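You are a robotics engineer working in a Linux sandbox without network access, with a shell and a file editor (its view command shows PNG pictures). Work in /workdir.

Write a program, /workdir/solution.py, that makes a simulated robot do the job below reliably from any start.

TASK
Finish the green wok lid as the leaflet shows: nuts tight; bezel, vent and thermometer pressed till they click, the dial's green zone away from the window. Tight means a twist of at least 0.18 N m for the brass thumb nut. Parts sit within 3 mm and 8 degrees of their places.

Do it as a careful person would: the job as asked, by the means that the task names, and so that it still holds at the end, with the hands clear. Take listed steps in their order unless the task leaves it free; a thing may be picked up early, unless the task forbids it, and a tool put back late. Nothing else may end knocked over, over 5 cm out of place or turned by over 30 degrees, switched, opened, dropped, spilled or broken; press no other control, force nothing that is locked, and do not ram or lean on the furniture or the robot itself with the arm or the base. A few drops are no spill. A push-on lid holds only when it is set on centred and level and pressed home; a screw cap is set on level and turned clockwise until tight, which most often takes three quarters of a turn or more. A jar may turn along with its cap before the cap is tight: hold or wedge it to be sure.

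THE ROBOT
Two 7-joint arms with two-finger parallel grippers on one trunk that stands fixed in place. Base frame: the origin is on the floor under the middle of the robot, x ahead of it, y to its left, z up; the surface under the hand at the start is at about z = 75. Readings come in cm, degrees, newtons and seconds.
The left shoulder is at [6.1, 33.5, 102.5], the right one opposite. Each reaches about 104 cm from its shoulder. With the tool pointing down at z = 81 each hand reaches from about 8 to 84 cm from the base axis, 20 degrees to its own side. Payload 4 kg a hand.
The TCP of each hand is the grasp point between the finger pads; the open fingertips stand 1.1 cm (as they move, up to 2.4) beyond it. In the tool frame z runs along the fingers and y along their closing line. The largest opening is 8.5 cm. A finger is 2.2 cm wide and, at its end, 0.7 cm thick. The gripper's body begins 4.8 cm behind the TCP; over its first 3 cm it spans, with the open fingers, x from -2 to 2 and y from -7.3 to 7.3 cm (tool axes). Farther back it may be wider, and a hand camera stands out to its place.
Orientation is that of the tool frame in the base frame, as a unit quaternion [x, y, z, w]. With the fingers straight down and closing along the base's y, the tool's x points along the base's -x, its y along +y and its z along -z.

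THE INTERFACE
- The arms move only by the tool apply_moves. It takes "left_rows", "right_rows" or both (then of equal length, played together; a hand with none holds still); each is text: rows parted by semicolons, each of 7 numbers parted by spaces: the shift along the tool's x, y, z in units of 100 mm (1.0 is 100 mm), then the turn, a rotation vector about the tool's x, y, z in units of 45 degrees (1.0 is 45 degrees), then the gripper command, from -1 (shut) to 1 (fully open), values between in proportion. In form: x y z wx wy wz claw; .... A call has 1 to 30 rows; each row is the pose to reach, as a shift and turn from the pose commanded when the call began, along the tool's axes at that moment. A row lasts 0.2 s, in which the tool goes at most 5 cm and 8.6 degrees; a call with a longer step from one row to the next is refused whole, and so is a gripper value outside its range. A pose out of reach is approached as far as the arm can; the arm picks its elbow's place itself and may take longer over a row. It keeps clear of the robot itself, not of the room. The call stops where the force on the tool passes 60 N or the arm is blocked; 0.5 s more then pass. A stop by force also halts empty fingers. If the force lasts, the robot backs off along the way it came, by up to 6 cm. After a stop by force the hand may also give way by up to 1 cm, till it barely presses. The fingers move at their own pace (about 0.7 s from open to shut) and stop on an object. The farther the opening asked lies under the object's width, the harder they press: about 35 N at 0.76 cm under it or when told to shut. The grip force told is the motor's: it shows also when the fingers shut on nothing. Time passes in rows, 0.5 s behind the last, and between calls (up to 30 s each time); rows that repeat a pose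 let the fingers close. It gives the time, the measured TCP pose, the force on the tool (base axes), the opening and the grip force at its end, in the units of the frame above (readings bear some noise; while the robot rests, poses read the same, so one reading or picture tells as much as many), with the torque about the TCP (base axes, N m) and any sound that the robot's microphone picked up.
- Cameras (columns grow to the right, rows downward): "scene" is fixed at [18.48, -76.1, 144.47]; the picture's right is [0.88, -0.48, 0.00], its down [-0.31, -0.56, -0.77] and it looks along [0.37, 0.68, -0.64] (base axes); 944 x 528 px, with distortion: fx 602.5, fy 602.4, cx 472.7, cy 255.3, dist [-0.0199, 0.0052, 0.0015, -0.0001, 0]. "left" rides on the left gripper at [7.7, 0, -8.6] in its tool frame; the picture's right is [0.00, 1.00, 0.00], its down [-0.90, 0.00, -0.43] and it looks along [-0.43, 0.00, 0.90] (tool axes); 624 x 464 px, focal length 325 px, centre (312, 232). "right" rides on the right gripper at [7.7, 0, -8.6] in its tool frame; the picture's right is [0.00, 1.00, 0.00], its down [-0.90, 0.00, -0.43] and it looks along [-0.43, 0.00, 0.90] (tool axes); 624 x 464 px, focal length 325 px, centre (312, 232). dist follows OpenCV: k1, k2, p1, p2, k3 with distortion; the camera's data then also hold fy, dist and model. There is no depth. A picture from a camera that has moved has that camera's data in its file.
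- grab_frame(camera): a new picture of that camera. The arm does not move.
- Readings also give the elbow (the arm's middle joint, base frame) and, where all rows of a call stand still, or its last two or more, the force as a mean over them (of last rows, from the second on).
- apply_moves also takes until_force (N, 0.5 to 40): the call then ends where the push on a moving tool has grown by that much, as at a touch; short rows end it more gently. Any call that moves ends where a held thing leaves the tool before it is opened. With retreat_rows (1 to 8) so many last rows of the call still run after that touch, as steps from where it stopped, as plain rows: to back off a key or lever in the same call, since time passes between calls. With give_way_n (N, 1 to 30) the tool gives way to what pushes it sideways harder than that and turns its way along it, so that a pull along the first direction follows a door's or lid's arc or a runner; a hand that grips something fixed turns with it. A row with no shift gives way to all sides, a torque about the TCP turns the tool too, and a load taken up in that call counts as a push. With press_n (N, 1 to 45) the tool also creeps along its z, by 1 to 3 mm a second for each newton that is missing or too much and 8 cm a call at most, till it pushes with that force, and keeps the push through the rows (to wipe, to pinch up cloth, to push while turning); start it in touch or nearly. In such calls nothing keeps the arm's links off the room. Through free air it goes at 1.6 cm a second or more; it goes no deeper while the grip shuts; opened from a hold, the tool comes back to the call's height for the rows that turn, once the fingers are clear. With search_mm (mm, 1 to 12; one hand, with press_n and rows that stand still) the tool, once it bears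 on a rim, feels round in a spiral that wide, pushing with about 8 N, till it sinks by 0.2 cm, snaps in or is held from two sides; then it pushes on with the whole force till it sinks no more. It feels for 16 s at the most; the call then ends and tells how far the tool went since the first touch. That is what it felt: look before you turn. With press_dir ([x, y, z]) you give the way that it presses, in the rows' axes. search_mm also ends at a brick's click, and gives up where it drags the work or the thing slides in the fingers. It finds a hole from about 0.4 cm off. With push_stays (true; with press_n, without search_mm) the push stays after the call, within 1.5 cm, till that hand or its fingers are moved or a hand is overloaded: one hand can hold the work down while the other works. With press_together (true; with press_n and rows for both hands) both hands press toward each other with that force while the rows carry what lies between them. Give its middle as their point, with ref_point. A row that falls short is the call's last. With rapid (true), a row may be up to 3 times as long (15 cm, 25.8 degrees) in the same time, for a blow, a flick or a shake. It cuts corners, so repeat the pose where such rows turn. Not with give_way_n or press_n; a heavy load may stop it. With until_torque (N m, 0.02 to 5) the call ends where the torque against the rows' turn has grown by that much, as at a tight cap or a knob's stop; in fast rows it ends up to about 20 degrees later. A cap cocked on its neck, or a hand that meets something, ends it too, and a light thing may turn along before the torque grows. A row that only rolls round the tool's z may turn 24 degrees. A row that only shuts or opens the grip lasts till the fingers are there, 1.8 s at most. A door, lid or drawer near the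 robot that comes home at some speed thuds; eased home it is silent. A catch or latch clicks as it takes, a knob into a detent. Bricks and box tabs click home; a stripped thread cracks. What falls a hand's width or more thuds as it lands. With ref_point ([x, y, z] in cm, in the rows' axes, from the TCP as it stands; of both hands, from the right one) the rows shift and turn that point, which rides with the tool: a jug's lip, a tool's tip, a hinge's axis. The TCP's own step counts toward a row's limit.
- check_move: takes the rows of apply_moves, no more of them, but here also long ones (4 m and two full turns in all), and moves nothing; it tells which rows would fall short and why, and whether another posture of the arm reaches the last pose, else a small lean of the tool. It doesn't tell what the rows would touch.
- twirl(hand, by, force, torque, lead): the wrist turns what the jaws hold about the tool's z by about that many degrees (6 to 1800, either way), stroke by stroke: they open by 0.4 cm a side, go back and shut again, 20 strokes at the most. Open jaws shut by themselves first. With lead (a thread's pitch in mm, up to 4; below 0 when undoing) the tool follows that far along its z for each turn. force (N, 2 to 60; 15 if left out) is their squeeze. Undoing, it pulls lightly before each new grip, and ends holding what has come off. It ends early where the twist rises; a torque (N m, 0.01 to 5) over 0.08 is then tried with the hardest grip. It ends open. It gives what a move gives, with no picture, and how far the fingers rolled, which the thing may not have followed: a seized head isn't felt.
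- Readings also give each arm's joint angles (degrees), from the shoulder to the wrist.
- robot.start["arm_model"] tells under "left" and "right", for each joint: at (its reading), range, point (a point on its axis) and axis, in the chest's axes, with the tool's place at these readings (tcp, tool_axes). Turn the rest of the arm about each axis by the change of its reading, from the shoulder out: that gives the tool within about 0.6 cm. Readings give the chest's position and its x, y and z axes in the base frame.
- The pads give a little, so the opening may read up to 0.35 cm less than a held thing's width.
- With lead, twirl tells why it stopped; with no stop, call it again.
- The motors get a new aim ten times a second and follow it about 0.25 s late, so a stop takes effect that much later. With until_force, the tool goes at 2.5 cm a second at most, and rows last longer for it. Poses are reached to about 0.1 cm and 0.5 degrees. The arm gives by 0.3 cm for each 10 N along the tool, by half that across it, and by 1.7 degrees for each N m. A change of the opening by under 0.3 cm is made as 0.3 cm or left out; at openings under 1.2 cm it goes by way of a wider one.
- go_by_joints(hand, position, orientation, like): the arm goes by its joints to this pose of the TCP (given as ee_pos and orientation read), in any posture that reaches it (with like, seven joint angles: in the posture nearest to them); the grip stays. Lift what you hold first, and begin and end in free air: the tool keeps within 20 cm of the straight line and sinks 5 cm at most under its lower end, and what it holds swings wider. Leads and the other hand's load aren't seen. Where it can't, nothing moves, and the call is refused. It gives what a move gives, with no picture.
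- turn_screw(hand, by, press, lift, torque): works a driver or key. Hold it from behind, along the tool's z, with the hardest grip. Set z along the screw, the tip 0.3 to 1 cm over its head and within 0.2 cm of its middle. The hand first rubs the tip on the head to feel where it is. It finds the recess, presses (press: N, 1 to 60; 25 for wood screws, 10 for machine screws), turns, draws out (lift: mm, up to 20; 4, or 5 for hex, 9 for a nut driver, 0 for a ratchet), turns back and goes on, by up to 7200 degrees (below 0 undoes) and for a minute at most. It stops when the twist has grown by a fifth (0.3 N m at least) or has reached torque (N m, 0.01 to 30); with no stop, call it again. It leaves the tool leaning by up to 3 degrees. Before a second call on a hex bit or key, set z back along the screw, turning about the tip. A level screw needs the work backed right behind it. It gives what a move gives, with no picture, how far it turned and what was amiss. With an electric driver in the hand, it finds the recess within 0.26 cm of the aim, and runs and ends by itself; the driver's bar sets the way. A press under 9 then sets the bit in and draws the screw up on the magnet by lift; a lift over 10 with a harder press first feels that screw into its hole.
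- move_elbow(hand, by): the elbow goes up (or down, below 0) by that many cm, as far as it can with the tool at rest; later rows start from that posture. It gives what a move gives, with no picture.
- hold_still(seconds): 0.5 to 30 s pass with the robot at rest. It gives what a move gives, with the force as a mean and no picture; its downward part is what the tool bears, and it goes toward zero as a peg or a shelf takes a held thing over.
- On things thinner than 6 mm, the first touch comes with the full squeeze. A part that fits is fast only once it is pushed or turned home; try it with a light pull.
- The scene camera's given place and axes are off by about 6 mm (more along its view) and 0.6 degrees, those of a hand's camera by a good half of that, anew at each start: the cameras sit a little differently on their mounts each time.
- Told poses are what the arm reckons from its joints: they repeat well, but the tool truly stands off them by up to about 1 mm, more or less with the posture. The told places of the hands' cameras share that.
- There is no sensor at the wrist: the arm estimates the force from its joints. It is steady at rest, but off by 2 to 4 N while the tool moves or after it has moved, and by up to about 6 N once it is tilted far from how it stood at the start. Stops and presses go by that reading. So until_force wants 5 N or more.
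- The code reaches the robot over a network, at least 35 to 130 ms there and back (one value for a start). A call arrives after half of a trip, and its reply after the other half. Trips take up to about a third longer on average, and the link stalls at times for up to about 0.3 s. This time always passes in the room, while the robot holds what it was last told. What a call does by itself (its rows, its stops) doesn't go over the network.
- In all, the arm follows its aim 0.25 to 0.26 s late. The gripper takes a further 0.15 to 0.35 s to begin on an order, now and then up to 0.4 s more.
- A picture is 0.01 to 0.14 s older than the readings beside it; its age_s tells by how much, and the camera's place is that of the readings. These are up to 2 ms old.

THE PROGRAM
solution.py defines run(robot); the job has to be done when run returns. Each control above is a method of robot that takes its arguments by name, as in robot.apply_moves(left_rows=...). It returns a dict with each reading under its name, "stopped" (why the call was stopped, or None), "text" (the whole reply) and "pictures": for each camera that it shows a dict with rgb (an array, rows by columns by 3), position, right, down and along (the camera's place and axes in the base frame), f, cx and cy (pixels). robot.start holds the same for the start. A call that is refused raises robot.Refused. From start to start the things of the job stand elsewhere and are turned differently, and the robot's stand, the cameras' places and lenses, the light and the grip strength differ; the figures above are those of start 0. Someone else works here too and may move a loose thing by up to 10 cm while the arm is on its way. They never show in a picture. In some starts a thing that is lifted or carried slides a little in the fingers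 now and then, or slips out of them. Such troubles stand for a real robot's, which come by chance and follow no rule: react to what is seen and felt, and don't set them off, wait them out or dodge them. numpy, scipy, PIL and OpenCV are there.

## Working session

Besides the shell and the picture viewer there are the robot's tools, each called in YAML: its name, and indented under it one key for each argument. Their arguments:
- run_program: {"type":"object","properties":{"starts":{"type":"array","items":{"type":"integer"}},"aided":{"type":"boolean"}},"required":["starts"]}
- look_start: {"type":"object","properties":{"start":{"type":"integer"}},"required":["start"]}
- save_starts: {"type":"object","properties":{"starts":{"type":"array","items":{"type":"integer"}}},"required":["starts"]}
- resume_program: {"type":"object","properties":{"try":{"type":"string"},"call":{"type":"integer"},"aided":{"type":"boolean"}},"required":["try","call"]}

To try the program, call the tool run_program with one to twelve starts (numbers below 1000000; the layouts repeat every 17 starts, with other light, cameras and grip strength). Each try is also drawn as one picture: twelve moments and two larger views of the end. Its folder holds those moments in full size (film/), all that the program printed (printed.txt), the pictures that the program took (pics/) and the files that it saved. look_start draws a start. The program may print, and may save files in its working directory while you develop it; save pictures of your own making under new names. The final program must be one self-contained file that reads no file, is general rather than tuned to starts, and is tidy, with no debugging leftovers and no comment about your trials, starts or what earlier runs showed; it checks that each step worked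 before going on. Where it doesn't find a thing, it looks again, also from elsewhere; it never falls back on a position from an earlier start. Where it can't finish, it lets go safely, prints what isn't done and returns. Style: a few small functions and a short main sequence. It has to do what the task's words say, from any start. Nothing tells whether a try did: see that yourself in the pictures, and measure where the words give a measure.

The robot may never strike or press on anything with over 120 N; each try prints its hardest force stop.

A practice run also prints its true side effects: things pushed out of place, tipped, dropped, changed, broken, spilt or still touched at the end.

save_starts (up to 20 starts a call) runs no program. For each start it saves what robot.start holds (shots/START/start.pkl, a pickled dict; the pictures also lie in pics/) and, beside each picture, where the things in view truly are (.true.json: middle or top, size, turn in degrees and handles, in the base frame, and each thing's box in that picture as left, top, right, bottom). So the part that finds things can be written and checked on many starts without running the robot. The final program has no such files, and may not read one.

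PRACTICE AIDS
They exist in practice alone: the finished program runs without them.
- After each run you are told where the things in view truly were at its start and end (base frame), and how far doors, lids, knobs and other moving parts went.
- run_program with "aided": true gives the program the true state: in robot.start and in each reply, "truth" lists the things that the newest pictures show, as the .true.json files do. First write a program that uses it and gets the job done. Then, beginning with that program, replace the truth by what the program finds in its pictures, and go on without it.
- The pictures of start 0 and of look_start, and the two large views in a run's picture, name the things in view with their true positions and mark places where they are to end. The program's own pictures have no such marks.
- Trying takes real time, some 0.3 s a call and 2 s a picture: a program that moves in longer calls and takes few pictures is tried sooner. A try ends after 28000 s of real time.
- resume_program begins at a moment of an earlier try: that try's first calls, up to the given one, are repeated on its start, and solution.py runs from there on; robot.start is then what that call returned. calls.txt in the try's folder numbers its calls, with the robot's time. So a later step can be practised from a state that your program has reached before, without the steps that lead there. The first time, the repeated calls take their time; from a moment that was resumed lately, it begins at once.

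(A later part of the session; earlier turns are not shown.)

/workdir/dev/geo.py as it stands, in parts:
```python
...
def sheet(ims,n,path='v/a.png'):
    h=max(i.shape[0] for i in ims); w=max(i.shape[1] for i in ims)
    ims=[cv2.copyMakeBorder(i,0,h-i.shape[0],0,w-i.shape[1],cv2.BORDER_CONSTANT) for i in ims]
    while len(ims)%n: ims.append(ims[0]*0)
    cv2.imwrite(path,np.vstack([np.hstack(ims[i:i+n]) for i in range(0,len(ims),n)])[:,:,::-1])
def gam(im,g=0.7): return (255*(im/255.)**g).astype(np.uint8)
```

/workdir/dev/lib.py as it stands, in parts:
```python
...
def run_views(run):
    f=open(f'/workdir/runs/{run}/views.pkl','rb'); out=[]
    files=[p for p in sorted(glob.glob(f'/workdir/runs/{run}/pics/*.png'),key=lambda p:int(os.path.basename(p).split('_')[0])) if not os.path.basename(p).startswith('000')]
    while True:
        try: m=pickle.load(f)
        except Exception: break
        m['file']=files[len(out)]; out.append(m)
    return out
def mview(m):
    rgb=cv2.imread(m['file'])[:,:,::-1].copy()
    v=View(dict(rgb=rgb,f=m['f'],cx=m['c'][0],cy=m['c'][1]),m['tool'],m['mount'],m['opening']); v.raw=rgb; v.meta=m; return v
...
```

```bash
cd /workdir; ./lg 010_start2 1 215 190 | grep -v "look "
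```

```text
 #1 t8 go_by hand=left like=[-28, 25, 0, 85, 0, 70, 0] [44.01 53.53 97.97] F [ 2. -1. 1.] Tz 0.14 w8.52/0 | 
 #2 t16 go_by hand=right like=[-28, 25, 0, 85, 0, 70, 0] [ 43.82 -53.59 97.96] F [-1. 0. -1.] Tz 0.12 w8.52/0 | 
 #3 t19 left=8 [ 50.01 37.97 101.04] F [0. 1. 1.] Tz -0.06 w8.52/0 | 
 #5 t21 left=10 [ 50.05 9.98 100.98] F [0. 1. 1.] Tz 0.06 w8.52/0 | 
 #7 t24 left=8 [ 68.07 10.05 101.11] F [1. 0. 1.] Tz 0.02 w8.52/0 | 
 #9 t26 left=10 [ 67.96 38.05 100.9 ] F [ 1. -0. 0.] Tz 0.12 w8.52/0 | 
 #11 t29 left=11 [43.97 53.51 97.98] F [ 1. -1. 2.] Tz 0.08 w8.52/0 | 
 #12 t32 right=8 [ 50.06 -37.94 101. ] F [-0. 0. 0.] Tz 0.03 w8.52/0 | 
 #14 t34 right=10 [ 50.05 -9.99 100.94] F [-2. -0. 0.] Tz 0.18 w8.52/0 | 
 #16 t36 right=8 [ 68.08 -10.03 101.07] F [-1. 0. -1.] Tz 0.22 w8.52/0 | 
 #18 t40 right=10 [ 68.02 -37.97 100.82] F [-2. -0. 0.] Tz 0.21 w8.52/0 | 
survey lid 0.71 [67.2 2.57 75.15] ax[0.09 0.05] h-85.1 board 0.61 [65.32 29.39 74.89] ax[-0.1 0.07] h-0.1
 pane 1.68 [65.82 33.55 76.68] ax[0. 0.] h-0.0 sure 
 seal 1.58 [58.09 33.21 76.69] ax[0. 0.01] h-0.0 sure 
 grommet 1.48 [47.38 1.19 75.02] ax[-0. -0.] h-0.0 sure 
 valve 1.45 [59.04 42.7 75.15] ax[36.02 -7.69] h78.0 
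 bezel 1.38 [77.18 23.82 75.5 ] ax[11.8 -3.08] h0.3 sure 
 thermometer 1.35 [62.41 26.74 75.73] ax[-0. 0.01] h-167.5 sure 
 grommet 1.05 [ 58.52 -37.49 75.47] ax[41.15 -7.91] h79.1 x
 grommet 0.89 [ 94.75 -46.08 76.2 ] ax[-0.58 57.3 ] h-179.4 x
 grommet 0.89 [ 51.94 -34.34 76.5 ] ax[-0. -0.] h-0.0 x
 thermometer 0.83 [65.95 33.24 80.29] ax[ 0. -0.] h171.0 x
===== fetch seal left cost 3.2 from [58.09 33.21 76.69] ax[0. 0.01] h-0.0 held [-0. -1.88 2.6 ] ax[-0. -0.] h-40.0 leans 0 0
 #20 t59 right=11 [ 43.8 -53.48 97.97] F [ 0. -2. 1.] Tz 0.00 w8.52/0 | 
 #21 t64 left=14 [56.9 31.78 83.67] F [ 0. -1. 2.] Tz 0.11 w1.89/0 | 
sighted 1.60 [-0.01 0.06 0.01] [58.08 33.27 76.69] ax[ 0.01 -0. ] h-0.0
 #23 t65 left=4 [56.84 31.76 81.34] F [2. 0. 2.] Tz -0.03 w1.89/0 | 
 #24 t66 left=3 [56.93 31.91 81.34] F [ 2. -1. 1.] Tz -0.07 w1.89/0 | 
 #25 t68 left=3 [56.85 31.78 81.25] F [ 1. 0. -0.] Tz 0.00 w1.89/0 | 
 #26 t70 left=7 until_force=7 [56.9 31.83 79.26] F [ 1. -0. 1.] Tz 0.22 w1.89/0 | 
 #27 t71 left=1 [56.89 31.8 79.25] F [0. 0. 0.] Tz 0.14 w0.80/32 | 
 #28 t73 left=3 [56.92 31.77 83.29] F [ 0. -1. 0.] Tz 0.14 w0.80/33 | 
held seal met 0.72 best 0 0.56 moved [-0.01 -0. -0.14] [ 0.89 -0.32 0. ] w 0.8
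route seat cost 1.6 drop 0.79 lean 1
 #30 t77 left=13 [59.91 1.34 89.55] F [ 2. -0. 1.] Tz -0.03 w0.80/33 | 
held seal met 0.68 best 0 0.66 moved [ 0.03 0. -0.03] [0.3 0.71 0.01] w 0.8
lid met 0.59 [67.14 2.6 74.92] ax[-0.01 -0.01] h-85.0
 #32 t79 left=6 [59.94 1.28 83.98] F [2. 0. 1.] Tz 0.11 w0.80/33 | 
held seal met 0.67 best 0 0.64 moved [ 0. 0.01 -0.03] [-0.48 -0.4 -0.01] w 0.8
lid met 0.60 [67.12 2.62 74.92] ax[ 0.11 -0.02] h-85.2
 #34 t80 left=3 [59.89 1.39 82.92] F [ 1. -1. 1.] Tz -0.12 w0.80/33 | 
 #35 t81 left=2 until_force=7 [59.94 1.35 82.59] F [ 0. -0. 4.] Tz 0.04 w0.80/33 | 
after lower: left 0.78 lateral [ 0.05 -0.01]
 #36 t82 left=1 [59.89 1.44 82.38] F [ 2. -1. 0.] Tz 0.07 w1.84/0 | 
 #37 t84 left=2 [59.9 1.41 85.85] F [ 1. -1. -0.] Tz -0.02 w1.84/0 | 
lid met 0.61 [67.12 2.6 74.95] ax[ 0.04 -0.02] h-85.2
in place? met 0.78 colour 0.66 [-0.03 -0.03 -0.03] ax[-0.46 -0.05] h-0.0 [0.78 0.61 0.41 0.35]
DONE seal
===== fetch pane left cost 1.0 from [65.82 33.55 76.68] ax[0. 0.] h-0.0 held [0. 0. 2.27] ax[ 0. -0.] h-0.0 leans 0 0
 #39 t88 left=15 [65.82 33.53 83.55] F [ 1. -1. 1.] Tz 0.14 w5.64/0 | 
sighted 0.06 [-1.17 -0.18 -0. ] [64.65 33.37 76.68] ax[-0. 0.] h0.0
SETBACK pane the pane is not where it was
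 #41 t91 left=13 [43.96 53.37 98.08] F [ 2. -0. -0.] Tz -0.14 w5.64/0 | 
 #42 t94 left=10 [ 45.17 26.01 101.01] F [ 0. -1. 1.] Tz 0.15 w8.52/0 | 
 #44 t97 left=11 [ 45.03 -2. 101. ] F [1. 0. 0.] Tz 0.01 w8.52/0 | 
 #46 t99 left=8 [ 62.97 -2.02 101.04] F [-0. -1. 1.] Tz 0.01 w8.52/0 | 
 #48 t102 left=11 [ 63.13 26. 100.95] F [-0. 0. 2.] Tz 0.04 w8.52/0 | 
 #50 t105 left=12 [43.97 53.53 98.07] F [ 2. -1. -1.] Tz 0.04 w8.52/0 | 
 #51 t108 right=10 [ 45. -26. 101.08] F [-0. -1. -2.] Tz 0.05 w8.52/0 | 
 #53 t110 right=11 [ 45.04 2.03 101.12] F [ 0. -2. 1.] Tz -0.14 w8.52/0 | 
 #55 t113 right=8 [ 62.99 1.96 101.07] F [-2. 1. -1.] Tz 0.09 w8.52/0 | 
 #57 t116 right=10 [ 62.94 -26.09 101.02] F [-1. -1. -0.] Tz 0.29 w8.52/0 | 
survey lid 0.57 [67.12 2.57 75.04] ax[ 0.21 -0.12] h-85.1 board 0.43 [65.25 29.4 74.95] ax[-0.12 -0.07] h-0.0
 pane 1.61 [71.42 37.04 75.75] ax[ 0.28 19.94] h-0.0 sure 
 grommet 1.47 [47.29 1.33 75. ] ax[-0. -0.] h-0.0 sure 
 bezel 1.13 [77.11 23.9 75.58] ax[11.07 -5.34] h0.7 
 grommet 1.10 [ 59.1 -37.89 75.48] ax[26.75 32.26] h140.3 x
 grommet 1.08 [ 59.58 -38.06 75.48] ax[ 2.65 41.82] h176.4 x
 thermometer 1.01 [67.59 32.74 77.82] ax[ 36.2 -44.42] h39.2 
 thermometer 1.00 [70.96 36.22 75.78] ax[ 0. -0.] h101.1 x
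 grommet 0.93 [ 51.92 -34.3 76.5 ] ax[-0. -0.] h-0.0 x
===== fetch pane left cost 4.4 from [71.42 37.04 75.75] ax[ 0.28 19.94] h-0.0 held [-0.04 0. 2.37] ax[ 9.95 -0. ] h89.2 leans 10 10
 #59 t135 right=12 [ 43.8 -53.43 97.99] F [ 1. -0. 0.] Tz 0.05 w8.52/0 | 
 #60 t139 left=14 [71.37 37.55 82.49] F [ 0. -1. 2.] Tz -0.03 w5.64/0 | 
sighted 1.80 [ 0.02 -0.01 -0.2 ] [71.44 37.03 75.55] ax[ 0.29 19.92] h-0.0
 #62 t140 left=4 [71.44 37.5 79.9 ] F [ 1. -1. 1.] Tz -0.01 w5.64/0 | 
 #63 t142 left=7 until_force=7 [71.5 37.5 77.88] F [ 0. -0. 1.] Tz 0.08 w5.59/0 | 
 #64 t144 left=1 [71.51 37.52 77.93] F [-0. 1. 2.] Tz 0.07 w4.61/23 | 
 #65 t145 left=3 [71.47 37.5 81.9 ] F [-1. 0. -1.] Tz -0.02 w4.61/23 | 
held pane met 0.66 best 0 0.63 moved [-0.05 -0. -0.02] [ 0. 0.1 -0. ] w 4.61
route seat cost 1.2 drop 0.26 lean 10
 #67 t149 left=15 [61.3 1.9 89.44] F [2. 1. 1.] Tz 0.11 w4.61/23 | 
held pane met 0.76 best 0 0.73 moved [-0.05 0.01 0.05] [ 0.05 -0.41 0.01] w 4.61
lid met 0.65 [67.09 2.58 74.95] ax[0.14 0.04] h-85.1
 #69 t151 left=6 [61.3 2.05 84.02] F [ 1. -1. 2.] Tz 0.23 w4.61/23 | 
 #70 t152 left=3 [61.2 2.01 84.05] F [ 2. -0. 1.] Tz 0.22 w4.61/23 | 
held pane met 0.68 best 0 0.64 moved [ 0.05 -0.01 -0.01] [ 0.08 -2.85 0.01] w 4.61
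lid met 0.60 [67.1 2.59 74.97] ax[-0.03 0.01] h-85.1
 #72 t153 left=3 [61.14 1.91 82.95] F [ 1. -1. 2.] Tz 0.02 w4.61/23 | 
 #73 t154 left=2 until_force=7 [61.2 1.84 82.54] F [3. 0. 4.] Tz 0.08 w4.61/23 | 
after lower: left 0.16 lateral [ 0.1 -0.08]
 #74 t155 left=1 [61.13 1.89 82.4 ] F [2. 1. 2.] Tz 0.14 w5.64/0 | 
 #75 t156 left=2 [61.1 1.91 85.97] F [2. 1. 0.] Tz -0.06 w5.64/0 | 
lid met 0.69 [67.06 2.6 74.92] ax[0.18 0. ] h-85.1
in place? met 0.78 colour 0.57 [0.06 0.09 0.13] ax[-1.1 6.08] h0.0 [0.78 0.71 0.58]
 #77 t159 left=8 [61.53 2.06 85.84] F [ 1. -1. 3.] Tz 0.12 w2.57/0 | 
 #78 t160 left=4 [61.49 2.16 83.49] F [ 1. -1. 2.] Tz 0.07 w2.57/0 | 
 #79 t164 left=22 until_force=10.0 [61.49 2.14 82.87] F [2. 1. 3.] Tz 0.10 w2.57/0 | stopped in row 15 TOUCH stopped in row 15 (left hand): the force on the tool changed by as much as was as
 #80 t165 left=3 [61.49 2.14 86.88] F [ 2. 0. -1.] Tz 0.00 w2.57/0 | 
lid met 0.68 [67.11 2.53 74.97] ax[0.11 0.11] h-85.1
in place? met 0.65 colour 0.54 [0.05 0.09 0.11] ax[0.4 0.2] h0.0 [0.65 0.63 0.4 ]
DONE pane
 #82 t172 left=29 [73.78 21.86 83.79] F [ 1. -0. 0.] Tz -0.01 w8.48/0 | 
 #84 t177 left=21 [63.04 26.2 88.97] F [ 2. 1. -1.] Tz -0.07 w8.48/0 | 
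 #85 t182 left=21 [75.25 27.32 83.78] F [-0. -0. 1.] Tz -0.04 w8.48/0 | 
scrutinised bezel 1.19 [77.15 23.85 75.6 ] ax[10.75 -3.63] h0.4 tilt 11 True
===== fetch bezel left cost 9.3 from [77.15 23.85 75.6 ] ax[10.75 -3.63] h0.4 held [-0.52 -0. 2.21] ax[19.6 0. ] h-30.3 leans 9 20
 #87 t189 left=27 [77.33 23.87 82.35] F [1. 1. 2.] Tz 0.08 w7.00/0 | 
sighted 1.54 [-0.11 0.08 -0.2 ] [77.04 23.93 75.4 ] ax[10.61 -3.6 ] h0.4
 #89 t191 left=4 [77.23 23.89 79.64] F [-0. 1. 1.] Tz 0.07 w7.00/0 | 
 #90 t193 left=7 until_force=7 [77.25 23.91 77.69] F [1. 0. 2.] Tz 0.19 w7.00/0 | 
 #91 t195 left=1 [77.29 23.82 77.71] F [0. 1. 1.] Tz 0.10 w5.88/20 | 
 #92 t196 left=3 [77.18 23.9 81.67] F [ 2. -0. 1.] Tz -0.05 w5.88/19 | 
held bezel met 0.63 best 0 0.57 moved [ 0.01 0. -0.07] [-0.34 0.23 -0.12] w 5.88
route seat cost 7.6 drop 0.00 lean 20
 #94 t200 left=12 [61.51 2.17 89.4 ] F [ 1. -0. 2.] Tz -0.06 w5.88/20 | 
held bezel met 0.67 best 0 0.53 moved [ 0. 0.01 -0.01] [-0.31 -0.53 -0.11] w 5.88
lid met 0.59 [67.11 2.55 74.97] ax[0.05 0.17] h-85.2
 #96 t202 left=6 [61.38 2.22 83.81] F [0. 0. 2.] Tz 0.00 w5.88/20 | 
held bezel met 0.66 best 0 0.52 moved [-0.01 0. 0.02] [-0.35 -0.21 -0.13] w 5.88
lid met 0.53 [67.12 2.58 74.98] ax[-0.01 0.15] h-85.2
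 #98 t203 left=3 [61.43 2.29 82.84] F [ 1. -0. 0.] Tz 0.08 w5.88/20 | 
 #99 t205 left=4 until_force=7 [61.42 2.28 81.79] F [-0. -0. 4.] Tz 0.13 w5.88/19 | stopped in row 4 TOUCH stopped in row 4 (left hand): the force on the tool changed by as much as was asked
after lower: left -0.05 lateral [0.01 0.02]
 #100 t208 left=13 until_force=22 [61.47 2.25 81.74] F [-6. 4. 21.] Tz 0.04 w5.88/19 | 
after push: left -0.10 False
 #101 t210 left=1 [61.46 2.26 81.63] F [ 0. -1. 4.] Tz 0.17 w7.00/0 | 
 #102 t211 left=3 [61.5 2.3 84.78] F [ 0. -1. 1.] Tz -0.15 w7.00/0 | 
 #103 t212 left=1 [61.39 2.21 85.8 ] F [ 0. -0. 1.] Tz -0.10 w7.00/0 | 
lid met 0.52 [67.11 2.61 74.96] ax[0.04 0.09] h-85.1
in place? met 0.76 colour 0.84 [-0.04 0.02 -0.07] ax[0.04 0.07] h0.0 [0.76 0.56 0.53 0.46]
 #105 t215 left=9 [61.5 2.16 86.03] F [ 0. -0. 1.] Tz 0.23 w4.00/0 | 
 #106 t216 left=4 [61.63 2.16 83.53] F [-0. 0. 2.] Tz 0.15 w4.00/0 | 
 #107 t217 left=3 [61.53 2.11 83.51] F [1. 1. 1.] Tz 0.03 w4.00/0 | 
 #108 t222 left=21 until_force=30 [61.57 2.07 83.02] F [-5. 3. 21.] Tz 0.07 w4.17/6 | heard: snap
 #109 t224 left=3 [61.5 2.13 85.49] F [ 1. -0. -1.] Tz -0.02 w3.88/0 | stopped in row 3 (left hand): the held thing left the tool; the commanded pose is now the measured one stopped in row 3
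SETBACK bezel the left arm did not get through: stopped in row 3 (left hand): the held thing left the tool; the commanded pose is now the measured one
 #110 t228 left=18 [43.91 53.46 97.98] F [ 2. -1. 0.] Tz 0.05 w3.88/0 | 
 #111 t230 left=7 [ 47.07 44. 101.02] F [1. 0. 0.] Tz -0.09 w8.52/0 | 
 #113 t233 left=11 [ 47. 16. 100.93] F [2. 2. 1.] Tz 0.00 w8.52/0 | 
 #115 t235 left=8 [ 64.96 16.04 101.12] F [-0. 0. 1.] Tz 0.03 w8.52/0 | 
 #117 t238 left=10 [ 65.15 43.97 100.89] F [-0. -2. 1.] Tz 0.24 w8.52/0 | 
 #119 t240 left=9 [44.01 53.58 98.02] F [2. 0. 0.] Tz -0.01 w8.52/0 | 
 #120 t242 right=7 [ 46.99 -43.98 100.99] F [-0. -1. -0.] Tz 0.21 w8.52/0 | 
 #122 t245 right=10 [ 46.99 -16. 101.04] F [-2. -2. -0.] Tz 0.16 w8.52/0 | 
 #124 t247 right=8 [ 65.06 -15.96 101. ] F [-0. -0. 0.] Tz 0.08 w8.52/0 | 
 #126 t250 right=11 [ 64.95 -43.96 100.95] F [-0. 1. -1.] Tz 0.17 w8.52/0 | 
survey lid 0.43 [67.21 2.72 74.96] ax[-0.23 0.07] h-85.1 board 0.65 [65.29 29.4 74.97] ax[-0.03 0.08] h-0.1
 grommet 1.55 [47.34 1.23 75.05] ax[-0.01 -0. ] h-0.0 sure 
 valve 1.52 [59.83 42.51 74.99] ax[-0. 0.] h0.0 
 bezel 1.09 [61.64 1.75 80.45] ax[-0. 0.02] h0.0 
 thermometer 1.06 [67.56 32.62 77.76] ax[ 36.85 -43.88] h40.0 
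 grommet 0.94 [ 59.25 -37.61 76.5 ] ax[ 0. -0.01] h0.0 x
 grommet 0.85 [ 51.96 -34.52 76.5 ] ax[-0. 0.] h0.0 x
 thermometer 0.83 [ 75.82 -16.23 78.61] ax[ 0.01 -0. ] h102.0 x
 #128 t270 right=16 [62.28 2.57 88.96] F [ 0. -0. -0.] Tz 0.07 w8.52/0 | 
 #130 t274 right=20 [58.05 4.21 87.8 ] F [-0. 1. -0.] Tz 0.23 w8.52/0 | 
lid met 0.65 [67.17 2.68 74.99] ax[ 0. -0.03] h-85.2
in place? met 0.61 colour 0.72 [ 0. -0.01 0.04] ax[0.87 0.11] h-0.0 [0.61 0.58 0.29 0.15]
lid met 0.65 [67.17 2.68 74.99] ax[ 0. -0.03] h-85.2
in place? met 0.61 colour 0.72 [ 0.01 -0.01 0.04] ax[0.86 0.11] h-0.0 [0.61 0.58 0.29 0.15]
DONE bezel
 #132 t282 right=27 [ 44.02 -53.57 98.03] F [ 0. 0. -1.] Tz -0.05 w8.52/0 | 
 #133 t288 left=26 [66.38 27.75 85.16] F [ 1. -1. 1.] Tz 0.20 w8.52/0 | 
 #135 t293 left=21 [69.69 30.49 86.2 ] F [-0. 0. 1.] Tz 0.07 w8.52/0 | 
scrutinised thermometer 1.18 [67.62 32.65 77.78] ax[ 36.65 -44.05] h39.8 tilt 90 True
===== fetch thermometer left cost 53.3 from [67.62 32.65 77.78] ax[ 36.65 -44.05] h39.8 held [-2.77 0. 3.11] ax[53.84 -0. ] h-79.7 leans 22 18
 #137 t299 left=11 [69.75 29.65 84.3 ] F [ 2. -0. -0.] Tz 0.13 w5.03/0 | 
```

```bash
cd /workdir; ./lg 010_start2 215 500 170 | grep -v "look \|w8.5[0-9]/0\|^ grommet\|^ valve"
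```

```text
 #137 t299 left=11 [69.75 29.65 84.3 ] F [ 2. -0. -0.] Tz 0.13 w5.03/0 | 
sighted 1.28 [-0.1 0.07 -0.02] [67.52 32.72 77.76] ax[ 37.17 -43.6 ] h40.8
 #139 t300 left=4 [69.67 29.67 81.65] F [2. 0. 1.] Tz 0.34 w5.03/0 | 
 #140 t302 left=7 until_force=7 [69.7 29.65 79.68] F [2. 0. 2.] Tz 0.24 w5.03/0 | 
 #141 t304 left=1 [69.69 29.65 79.67] F [2. 0. 2.] Tz 0.24 w3.96/23 | 
 #142 t305 left=3 [69.68 29.68 83.64] F [ 0. 1. -1.] Tz 0.11 w3.96/20 | 
held thermometer met 0.72 best 0 0.69 moved [ 0.01 0. -0.07] [ 0.24 -0.64 -0.05] w 3.96
route table cost 1.6 drop 0.00 lean 19
 #144 t310 left=20 [46.46 -9.1 82.09] F [ 1. -0. 1.] Tz -0.10 w3.96/20 | 
held thermometer met 0.67 best 0 0.70 moved [-0.04 -0. -0.01] [-0. -0.54 0.05] w 3.96
 #146 t312 left=4 [46.54 -9.13 79.91] F [0. 0. 1.] Tz -0.09 w3.96/20 | 
 #147 t314 left=9 until_force=7 [46.55 -9.2 78.83] F [-1. -2. 5.] Tz 0.04 w3.96/20 | 
 #148 t315 left=1 [46.55 -9.12 78.63] F [ 0. -1. 2.] Tz 0.01 w5.03/0 | 
 #149 t316 left=3 [46.52 -9.12 82.62] F [0. 1. 1.] Tz -0.10 w5.03/0 | 
scrutinised thermometer 1.42 [46.52 -7.59 75.08] ax[ -0.39 -45.18] h-17.9 tilt 52 True
===== fetch thermometer right cost 54.5 from [46.52 -7.59 75.08] ax[ -0.39 -45.18] h-17.9 held [-1.01 0. 4.12] ax[19.6 -0. ] h-64.4 leans 32 20
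 #155 t343 right=17 [ 46.43 -10.58 82.59] F [ 1. -0. 1.] Tz 0.18 w5.03/0 | 
sighted 1.59 [0.15 0.08 0.01] [46.67 -7.5 75.09] ax[ -1.24 -45.21] h-18.6
 #157 t344 right=4 [ 46.53 -10.53 80.04] F [ 0. -0. 0.] Tz 0.13 w5.03/0 | 
 #158 t346 right=7 until_force=7 [ 46.58 -10.54 78.03] F [ 1. -1. -0.] Tz -0.12 w5.03/0 | 
 #159 t348 right=1 [ 46.56 -10.53 78.01] F [-0. -0. -1.] Tz -0.25 w3.93/20 | 
 #160 t349 right=3 [ 46.62 -10.53 82.05] F [-1. -0. -2.] Tz -0.04 w3.93/20 | 
held thermometer met 0.75 best 0 0.70 moved [-0.04 -0. -0.03] [-0.02 -0.51 -0.15] w 3.93
route hole cost 1.7 drop 0.00 lean 21
 #162 t355 right=22 [72.62 -0.55 91.15] F [-1. -1. 1.] Tz 0.34 w3.93/20 | 
held thermometer met 0.79 best 0 0.73 moved [-0. 0. -0.03] [-0.03 -0.41 0.1 ] w 3.93
lid met 0.73 [67.14 2.73 75.01] ax[ 0.24 -0.17] h-85.3
 #164 t357 right=7 [72.51 -0.54 85.06] F [ 0. -1. -1.] Tz 0.33 w3.93/19 | 
 #165 t358 right=3 [72.6 -0.49 85.06] F [ 0. 0. -1.] Tz 0.21 w3.93/19 | 
held thermometer met 0.76 best 0 0.69 moved [-0.01 -0. 0.01] [ 0.01 -0.03 0.03] w 3.93
lid met 0.75 [67.15 2.69 75.07] ax[0.01 0.01] h-85.4
 #167 t360 right=3 [72.59 -0.61 84.12] F [-1. -0. 0.] Tz 0.17 w3.93/19 | 
 #168 t361 right=6 until_force=7 [72.58 -0.56 82.84] F [-2. -1. 4.] Tz 0.34 w3.93/20 | 
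after lower: left 0.12 lateral [0. 0.]
 #169 t363 right=1 [72.57 -0.57 82.82] F [ 1. -0. -0.] Tz 0.35 w5.00/0 | 
 #170 t364 right=4 [72.55 -0.64 89.13] F [1. 0. 0.] Tz 0.00 w5.00/0 | 
lid met 0.74 [67.11 2.7 75.08] ax[ 0.43 -0.16] h-85.4
in place? met 0.43 colour 0.54 [-0.01 -0.03 2.42] ax[ 1.49 -2.8 ] h168.6 [0.14 0.13 0.14 0.14 0.14 0.17 0.17 0.23]
===== fetch thermometer right cost 152.0 from [72.98 -0.45 79.55] ax[-2.24 -1.87] h83.1 held [-0.51 0. 4.26] ax[ 9.95 -0. ] h-60.4 leans 13 10
 #172 t369 right=5 [72.59 -0.66 88.28] F [ 1. -3. -0.] Tz 0.15 w5.00/0 | 
sighted 0.48 [ 0.56 -0.96 -0. ] [73.53 -1.41 79.55] ax[-2.38 -1.69] h162.6
SETBACK thermometer the thermometer is not where it was
 #174 t374 right=19 [ 44.03 -53.61 98.04] F [ 1. -0. -1.] Tz -0.14 w5.00/0 | 
survey lid 0.66 [67.16 2.62 75.16] ax[0.13 0.06] h-85.1 board 0.68 [65.3 29.39 74.94] ax[-0.24 0.08] h0.0
 thermometer 1.26 [72.52 -0.86 79.67] ax[-0. 0.] h77.1 sure 
 thermometer 0.83 [ 75.83 -26.61 78.61] ax[0. 0.] h-27.0 x
===== fetch thermometer right cost 51.9 from [72.52 -0.86 79.67] ax[-0. 0.] h77.1 held [-0.51 0. 4.26] ax[9.95 0. ] h-50.4 leans 10 10
 #192 t419 right=13 [72.15 -0.98 88.36] F [ 0. -1. -2.] Tz 0.20 w5.00/0 | 
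sighted 0.50 [ 0.65 -0.8 -0. ] [73.17 -1.67 79.67] ax[-0. 0.01] h145.3
SETBACK thermometer the thermometer is not where it was
 #194 t423 right=19 [ 44.03 -53.64 98.01] F [-1. -1. 0.] Tz -0.05 w5.00/0 | 
survey lid 0.53 [67.13 2.55 74.97] ax[ 0.1 -0.04] h-85.2 board 0.45 [65.28 29.48 74.97] ax[ 0.03 -0.01] h-0.2
 thermometer 1.12 [72.48 -0.65 79.47] ax[-0.02 0. ] h82.4 
lid met 0.58 [67.15 2.54 75.01] ax[ 0.05 -0.03] h-85.2
in place? met 0.28 colour 0.31 [-0.02 0.08 1.2 ] ax[ 0.07 -0.79] h162.3 [0.17 0.15 0.18 0.19 0.28 0.28 0.24 0.19]
lid met 0.58 [67.15 2.54 75.01] ax[ 0.05 -0.03] h-85.2
in place? met 0.28 colour 0.31 [-0.02 0.07 1.2 ] ax[ 0.07 -0.73] h162.3 [0.16 0.15 0.18 0.2 0.28 0.27 0.24 0.19]
===== fetch thermometer right cost 151.8 from [73.11 -0.55 78.3 ] ax[-0.67 -0.16] h77.1 held [-0.51 0. 4.86] ax[9.95 0. ] h-50.4 leans 11 10
 #219 t492 right=19 [72.82 -0.76 87.67] F [ 0. -0. -1.] Tz 0.08 w5.00/0 | 
sighted 0.93 [-0.7 -0.13 -0. ] [72.4 -0.68 78.3 ] ax[-0.66 -0.24] h77.7
SETBACK thermometer the thermometer is not where it was
 #221 t496 right=19 [ 43.71 -53.51 98.11] F [-0. -0. -2.] Tz -0.01 w5.00/0 | 
survey lid 0.61 [67.16 2.6 75.13] ax[-0.03 0.21] h-85.1 board 0.67 [65.27 29.4 75. ] ax[-0.05 0.07] h-0.0
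 thermometer 1.07 [72.52 -0.88 79.66] ax[-0. 0.01] h90.6 
 thermometer 0.85 [ 75.86 -16.21 78.61] ax[ 0.02 -0. ] h63.0 x
lid met 0.55 [67.13 2.53 75.03] ax[0.14 0.12] h-85.2
in place? met 0.29 colour 0.32 [-0.01 0.06 1.22] ax[-0.21 -1.17] h163.7 [0.16 0.16 0.19 0.21 0.29 0.23 0.25 0.21]
lid met 0.55 [67.13 2.53 75.03] ax[0.14 0.11] h-85.2
in place? met 0.29 colour 0.32 [-0.01 0.07 1.22] ax[-0.17 -1.26] h163.5 [0.16 0.16 0.19 0.21 0.29 0.23 0.25 0.21]
===== fetch thermometer right cost 151.8 from [73.09 -0.56 78.34] ax[-1.13 0.17] h78.3 held [-0.51 0. 4.71] ax[9.95 0. ] h-50.4 leans 11 10
 #246 t566 right=19 [72.55 -0.63 87.36] F [-1. -0. -1.] Tz 0.22 w5.00/0 | 
sighted 0.53 [ 0.12 -1.18 -0. ] [73.21 -1.74 78.34] ax[-1.12 0.24] h42.0
SETBACK thermometer the thermometer is not where it was
 #248 t571 right=19 [ 43.71 -53.54 98.02] F [-1. -2. -1.] Tz 0.01 w5.00/0 | 
survey lid 0.64 [67.14 2.59 75.16] ax[0.16 0.06] h-85.1 board 0.67 [65.24 29.41 74.95] ax[-0.11 0.07] h-0.1
 thermometer 1.25 [72.5 -0.88 79.67] ax[-0. 0.] h76.8 sure 
 thermometer 0.85 [ 75.77 -26.61 78.61] ax[-0. 0.] h-60.0 x
===== fetch thermometer right cost 51.8 from [72.5 -0.88 79.67] ax[-0. 0.] h76.8 held [-0.51 0. 4.26] ax[9.95 0. ] h-50.4 leans 10 10
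 #266 t616 right=13 [72.37 -0.94 88.6 ] F [-0. -1. -0.] Tz 0.16 w5.00/0 | 
sighted 0.49 [ 0.67 -0.78 -0. ] [73.17 -1.66 79.67] ax[-0. 0.01] h145.0
SETBACK thermometer the thermometer is not where it was
 #268 t620 right=19 [ 43.61 -53.43 98.08] F [-1. -2. -0.] Tz 0.21 w5.00/0 | 
survey lid 0.54 [67.16 2.6 75. ] ax[ 0.15 -0.06] h-85.1 board 0.51 [65.28 29.47 75.03] ax[-0.04 -0.02] h0.1
 thermometer 1.17 [72.45 -0.6 79.51] ax[-0.01 -0. ] h79.2 sure 
```

```bash
cd /workdir; cat > /tmp/v.py <<'EOF'
exec(open('dev/lib.py').read())
# v.py run idx... : whole pictures
run=sys.argv[1]; M=run_views(run)
sheet([gam(mview(M[int(i)]).raw,.75) for i in sys.argv[2:]],3 if len(sys.argv)>6 else 2)
EOF
grep -n "def sheet" -A12 dev/geo.py; grep "look" runs/010_start2/log.txt | awk '{printf "%s:%s ", $1, $4}'
```

```text
22:def sheet(ims,n,path='v/a.png'):
23-    h=max(i.shape[0] for i in ims); w=max(i.shape[1] for i in ims)
24-    ims=[cv2.copyMakeBorder(i,0,h-i.shape[0],0,w-i.shape[1],cv2.BORDER_CONSTANT) for i in ims]
25-    while len(ims)%n: ims.append(ims[0]*0)
26-    cv2.imwrite(path,np.vstack([np.hstack(ims[i:i+n]) for i in range(0,len(ims),n)])[:,:,::-1])
27-def gam(im,g=0.7): return (255*(im/255.)**g).astype(np.uint8)
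#4:v0 #6:v1 #8:v2 #10:v3 #13:v4 #15:v5 #17:v6 #19:v7 #22:v8 #29:v9 #31:v10 #33:v11 #38:v12 #40:v13 #43:v14 #45:v15 #47:v16 #49:v17 #52:v18 #54:v19 #56:v20 #58:v21 #61:v22 #66:v23 #68:v24 #71:v25 #76:v26 #81:v27 #83:v28 #86:v29 #88:v30 #93:v31 #95:v32 #97:v33 #104:v34 #112:v35 #114:v36 #116:v37 #118:v38 #121:v39 #123:v40 #125:v41 #127:v42 #129:v43 #131:v44 #134:v45 #136:v46 #138:v47 #143:v48 #145:v49 #151:v50 #153:v51 #156:v52 #161:v53 #163:v54 #166:v55 #171:v56 #173:v57 #176:v58 #178:v59 #180:v60 #182:v61 #185:v62 #187:v63 #189:v64 #191:v65 #193:v66 #196:v67 #198:v68 #200:v69 #202:v70 #205:v71 #207:v72 #209:v73 #211:v74 #214:v75 #217:v76 #220:v77 #223:v78 #225:v79 #227:v80 #229:v81 #232:v82 #234:v83 #236:v84 #238:v85 #241:v86 #244:v87 #247:v88 #250:v89 #252:v90 #254:v91 #256:v92 #259:v93 #261:v94 #263:v95 #265:v96 #267:v97 #270:v98 #272:v99 #274:v100 #276:v101 #279:v102 #281:v103 #283:v104 #285:v105 
```

```bash
cd /workdir; python3 /tmp/v.py 010_start2 0 14 17 22 56 57
```

```text
(no output)
```

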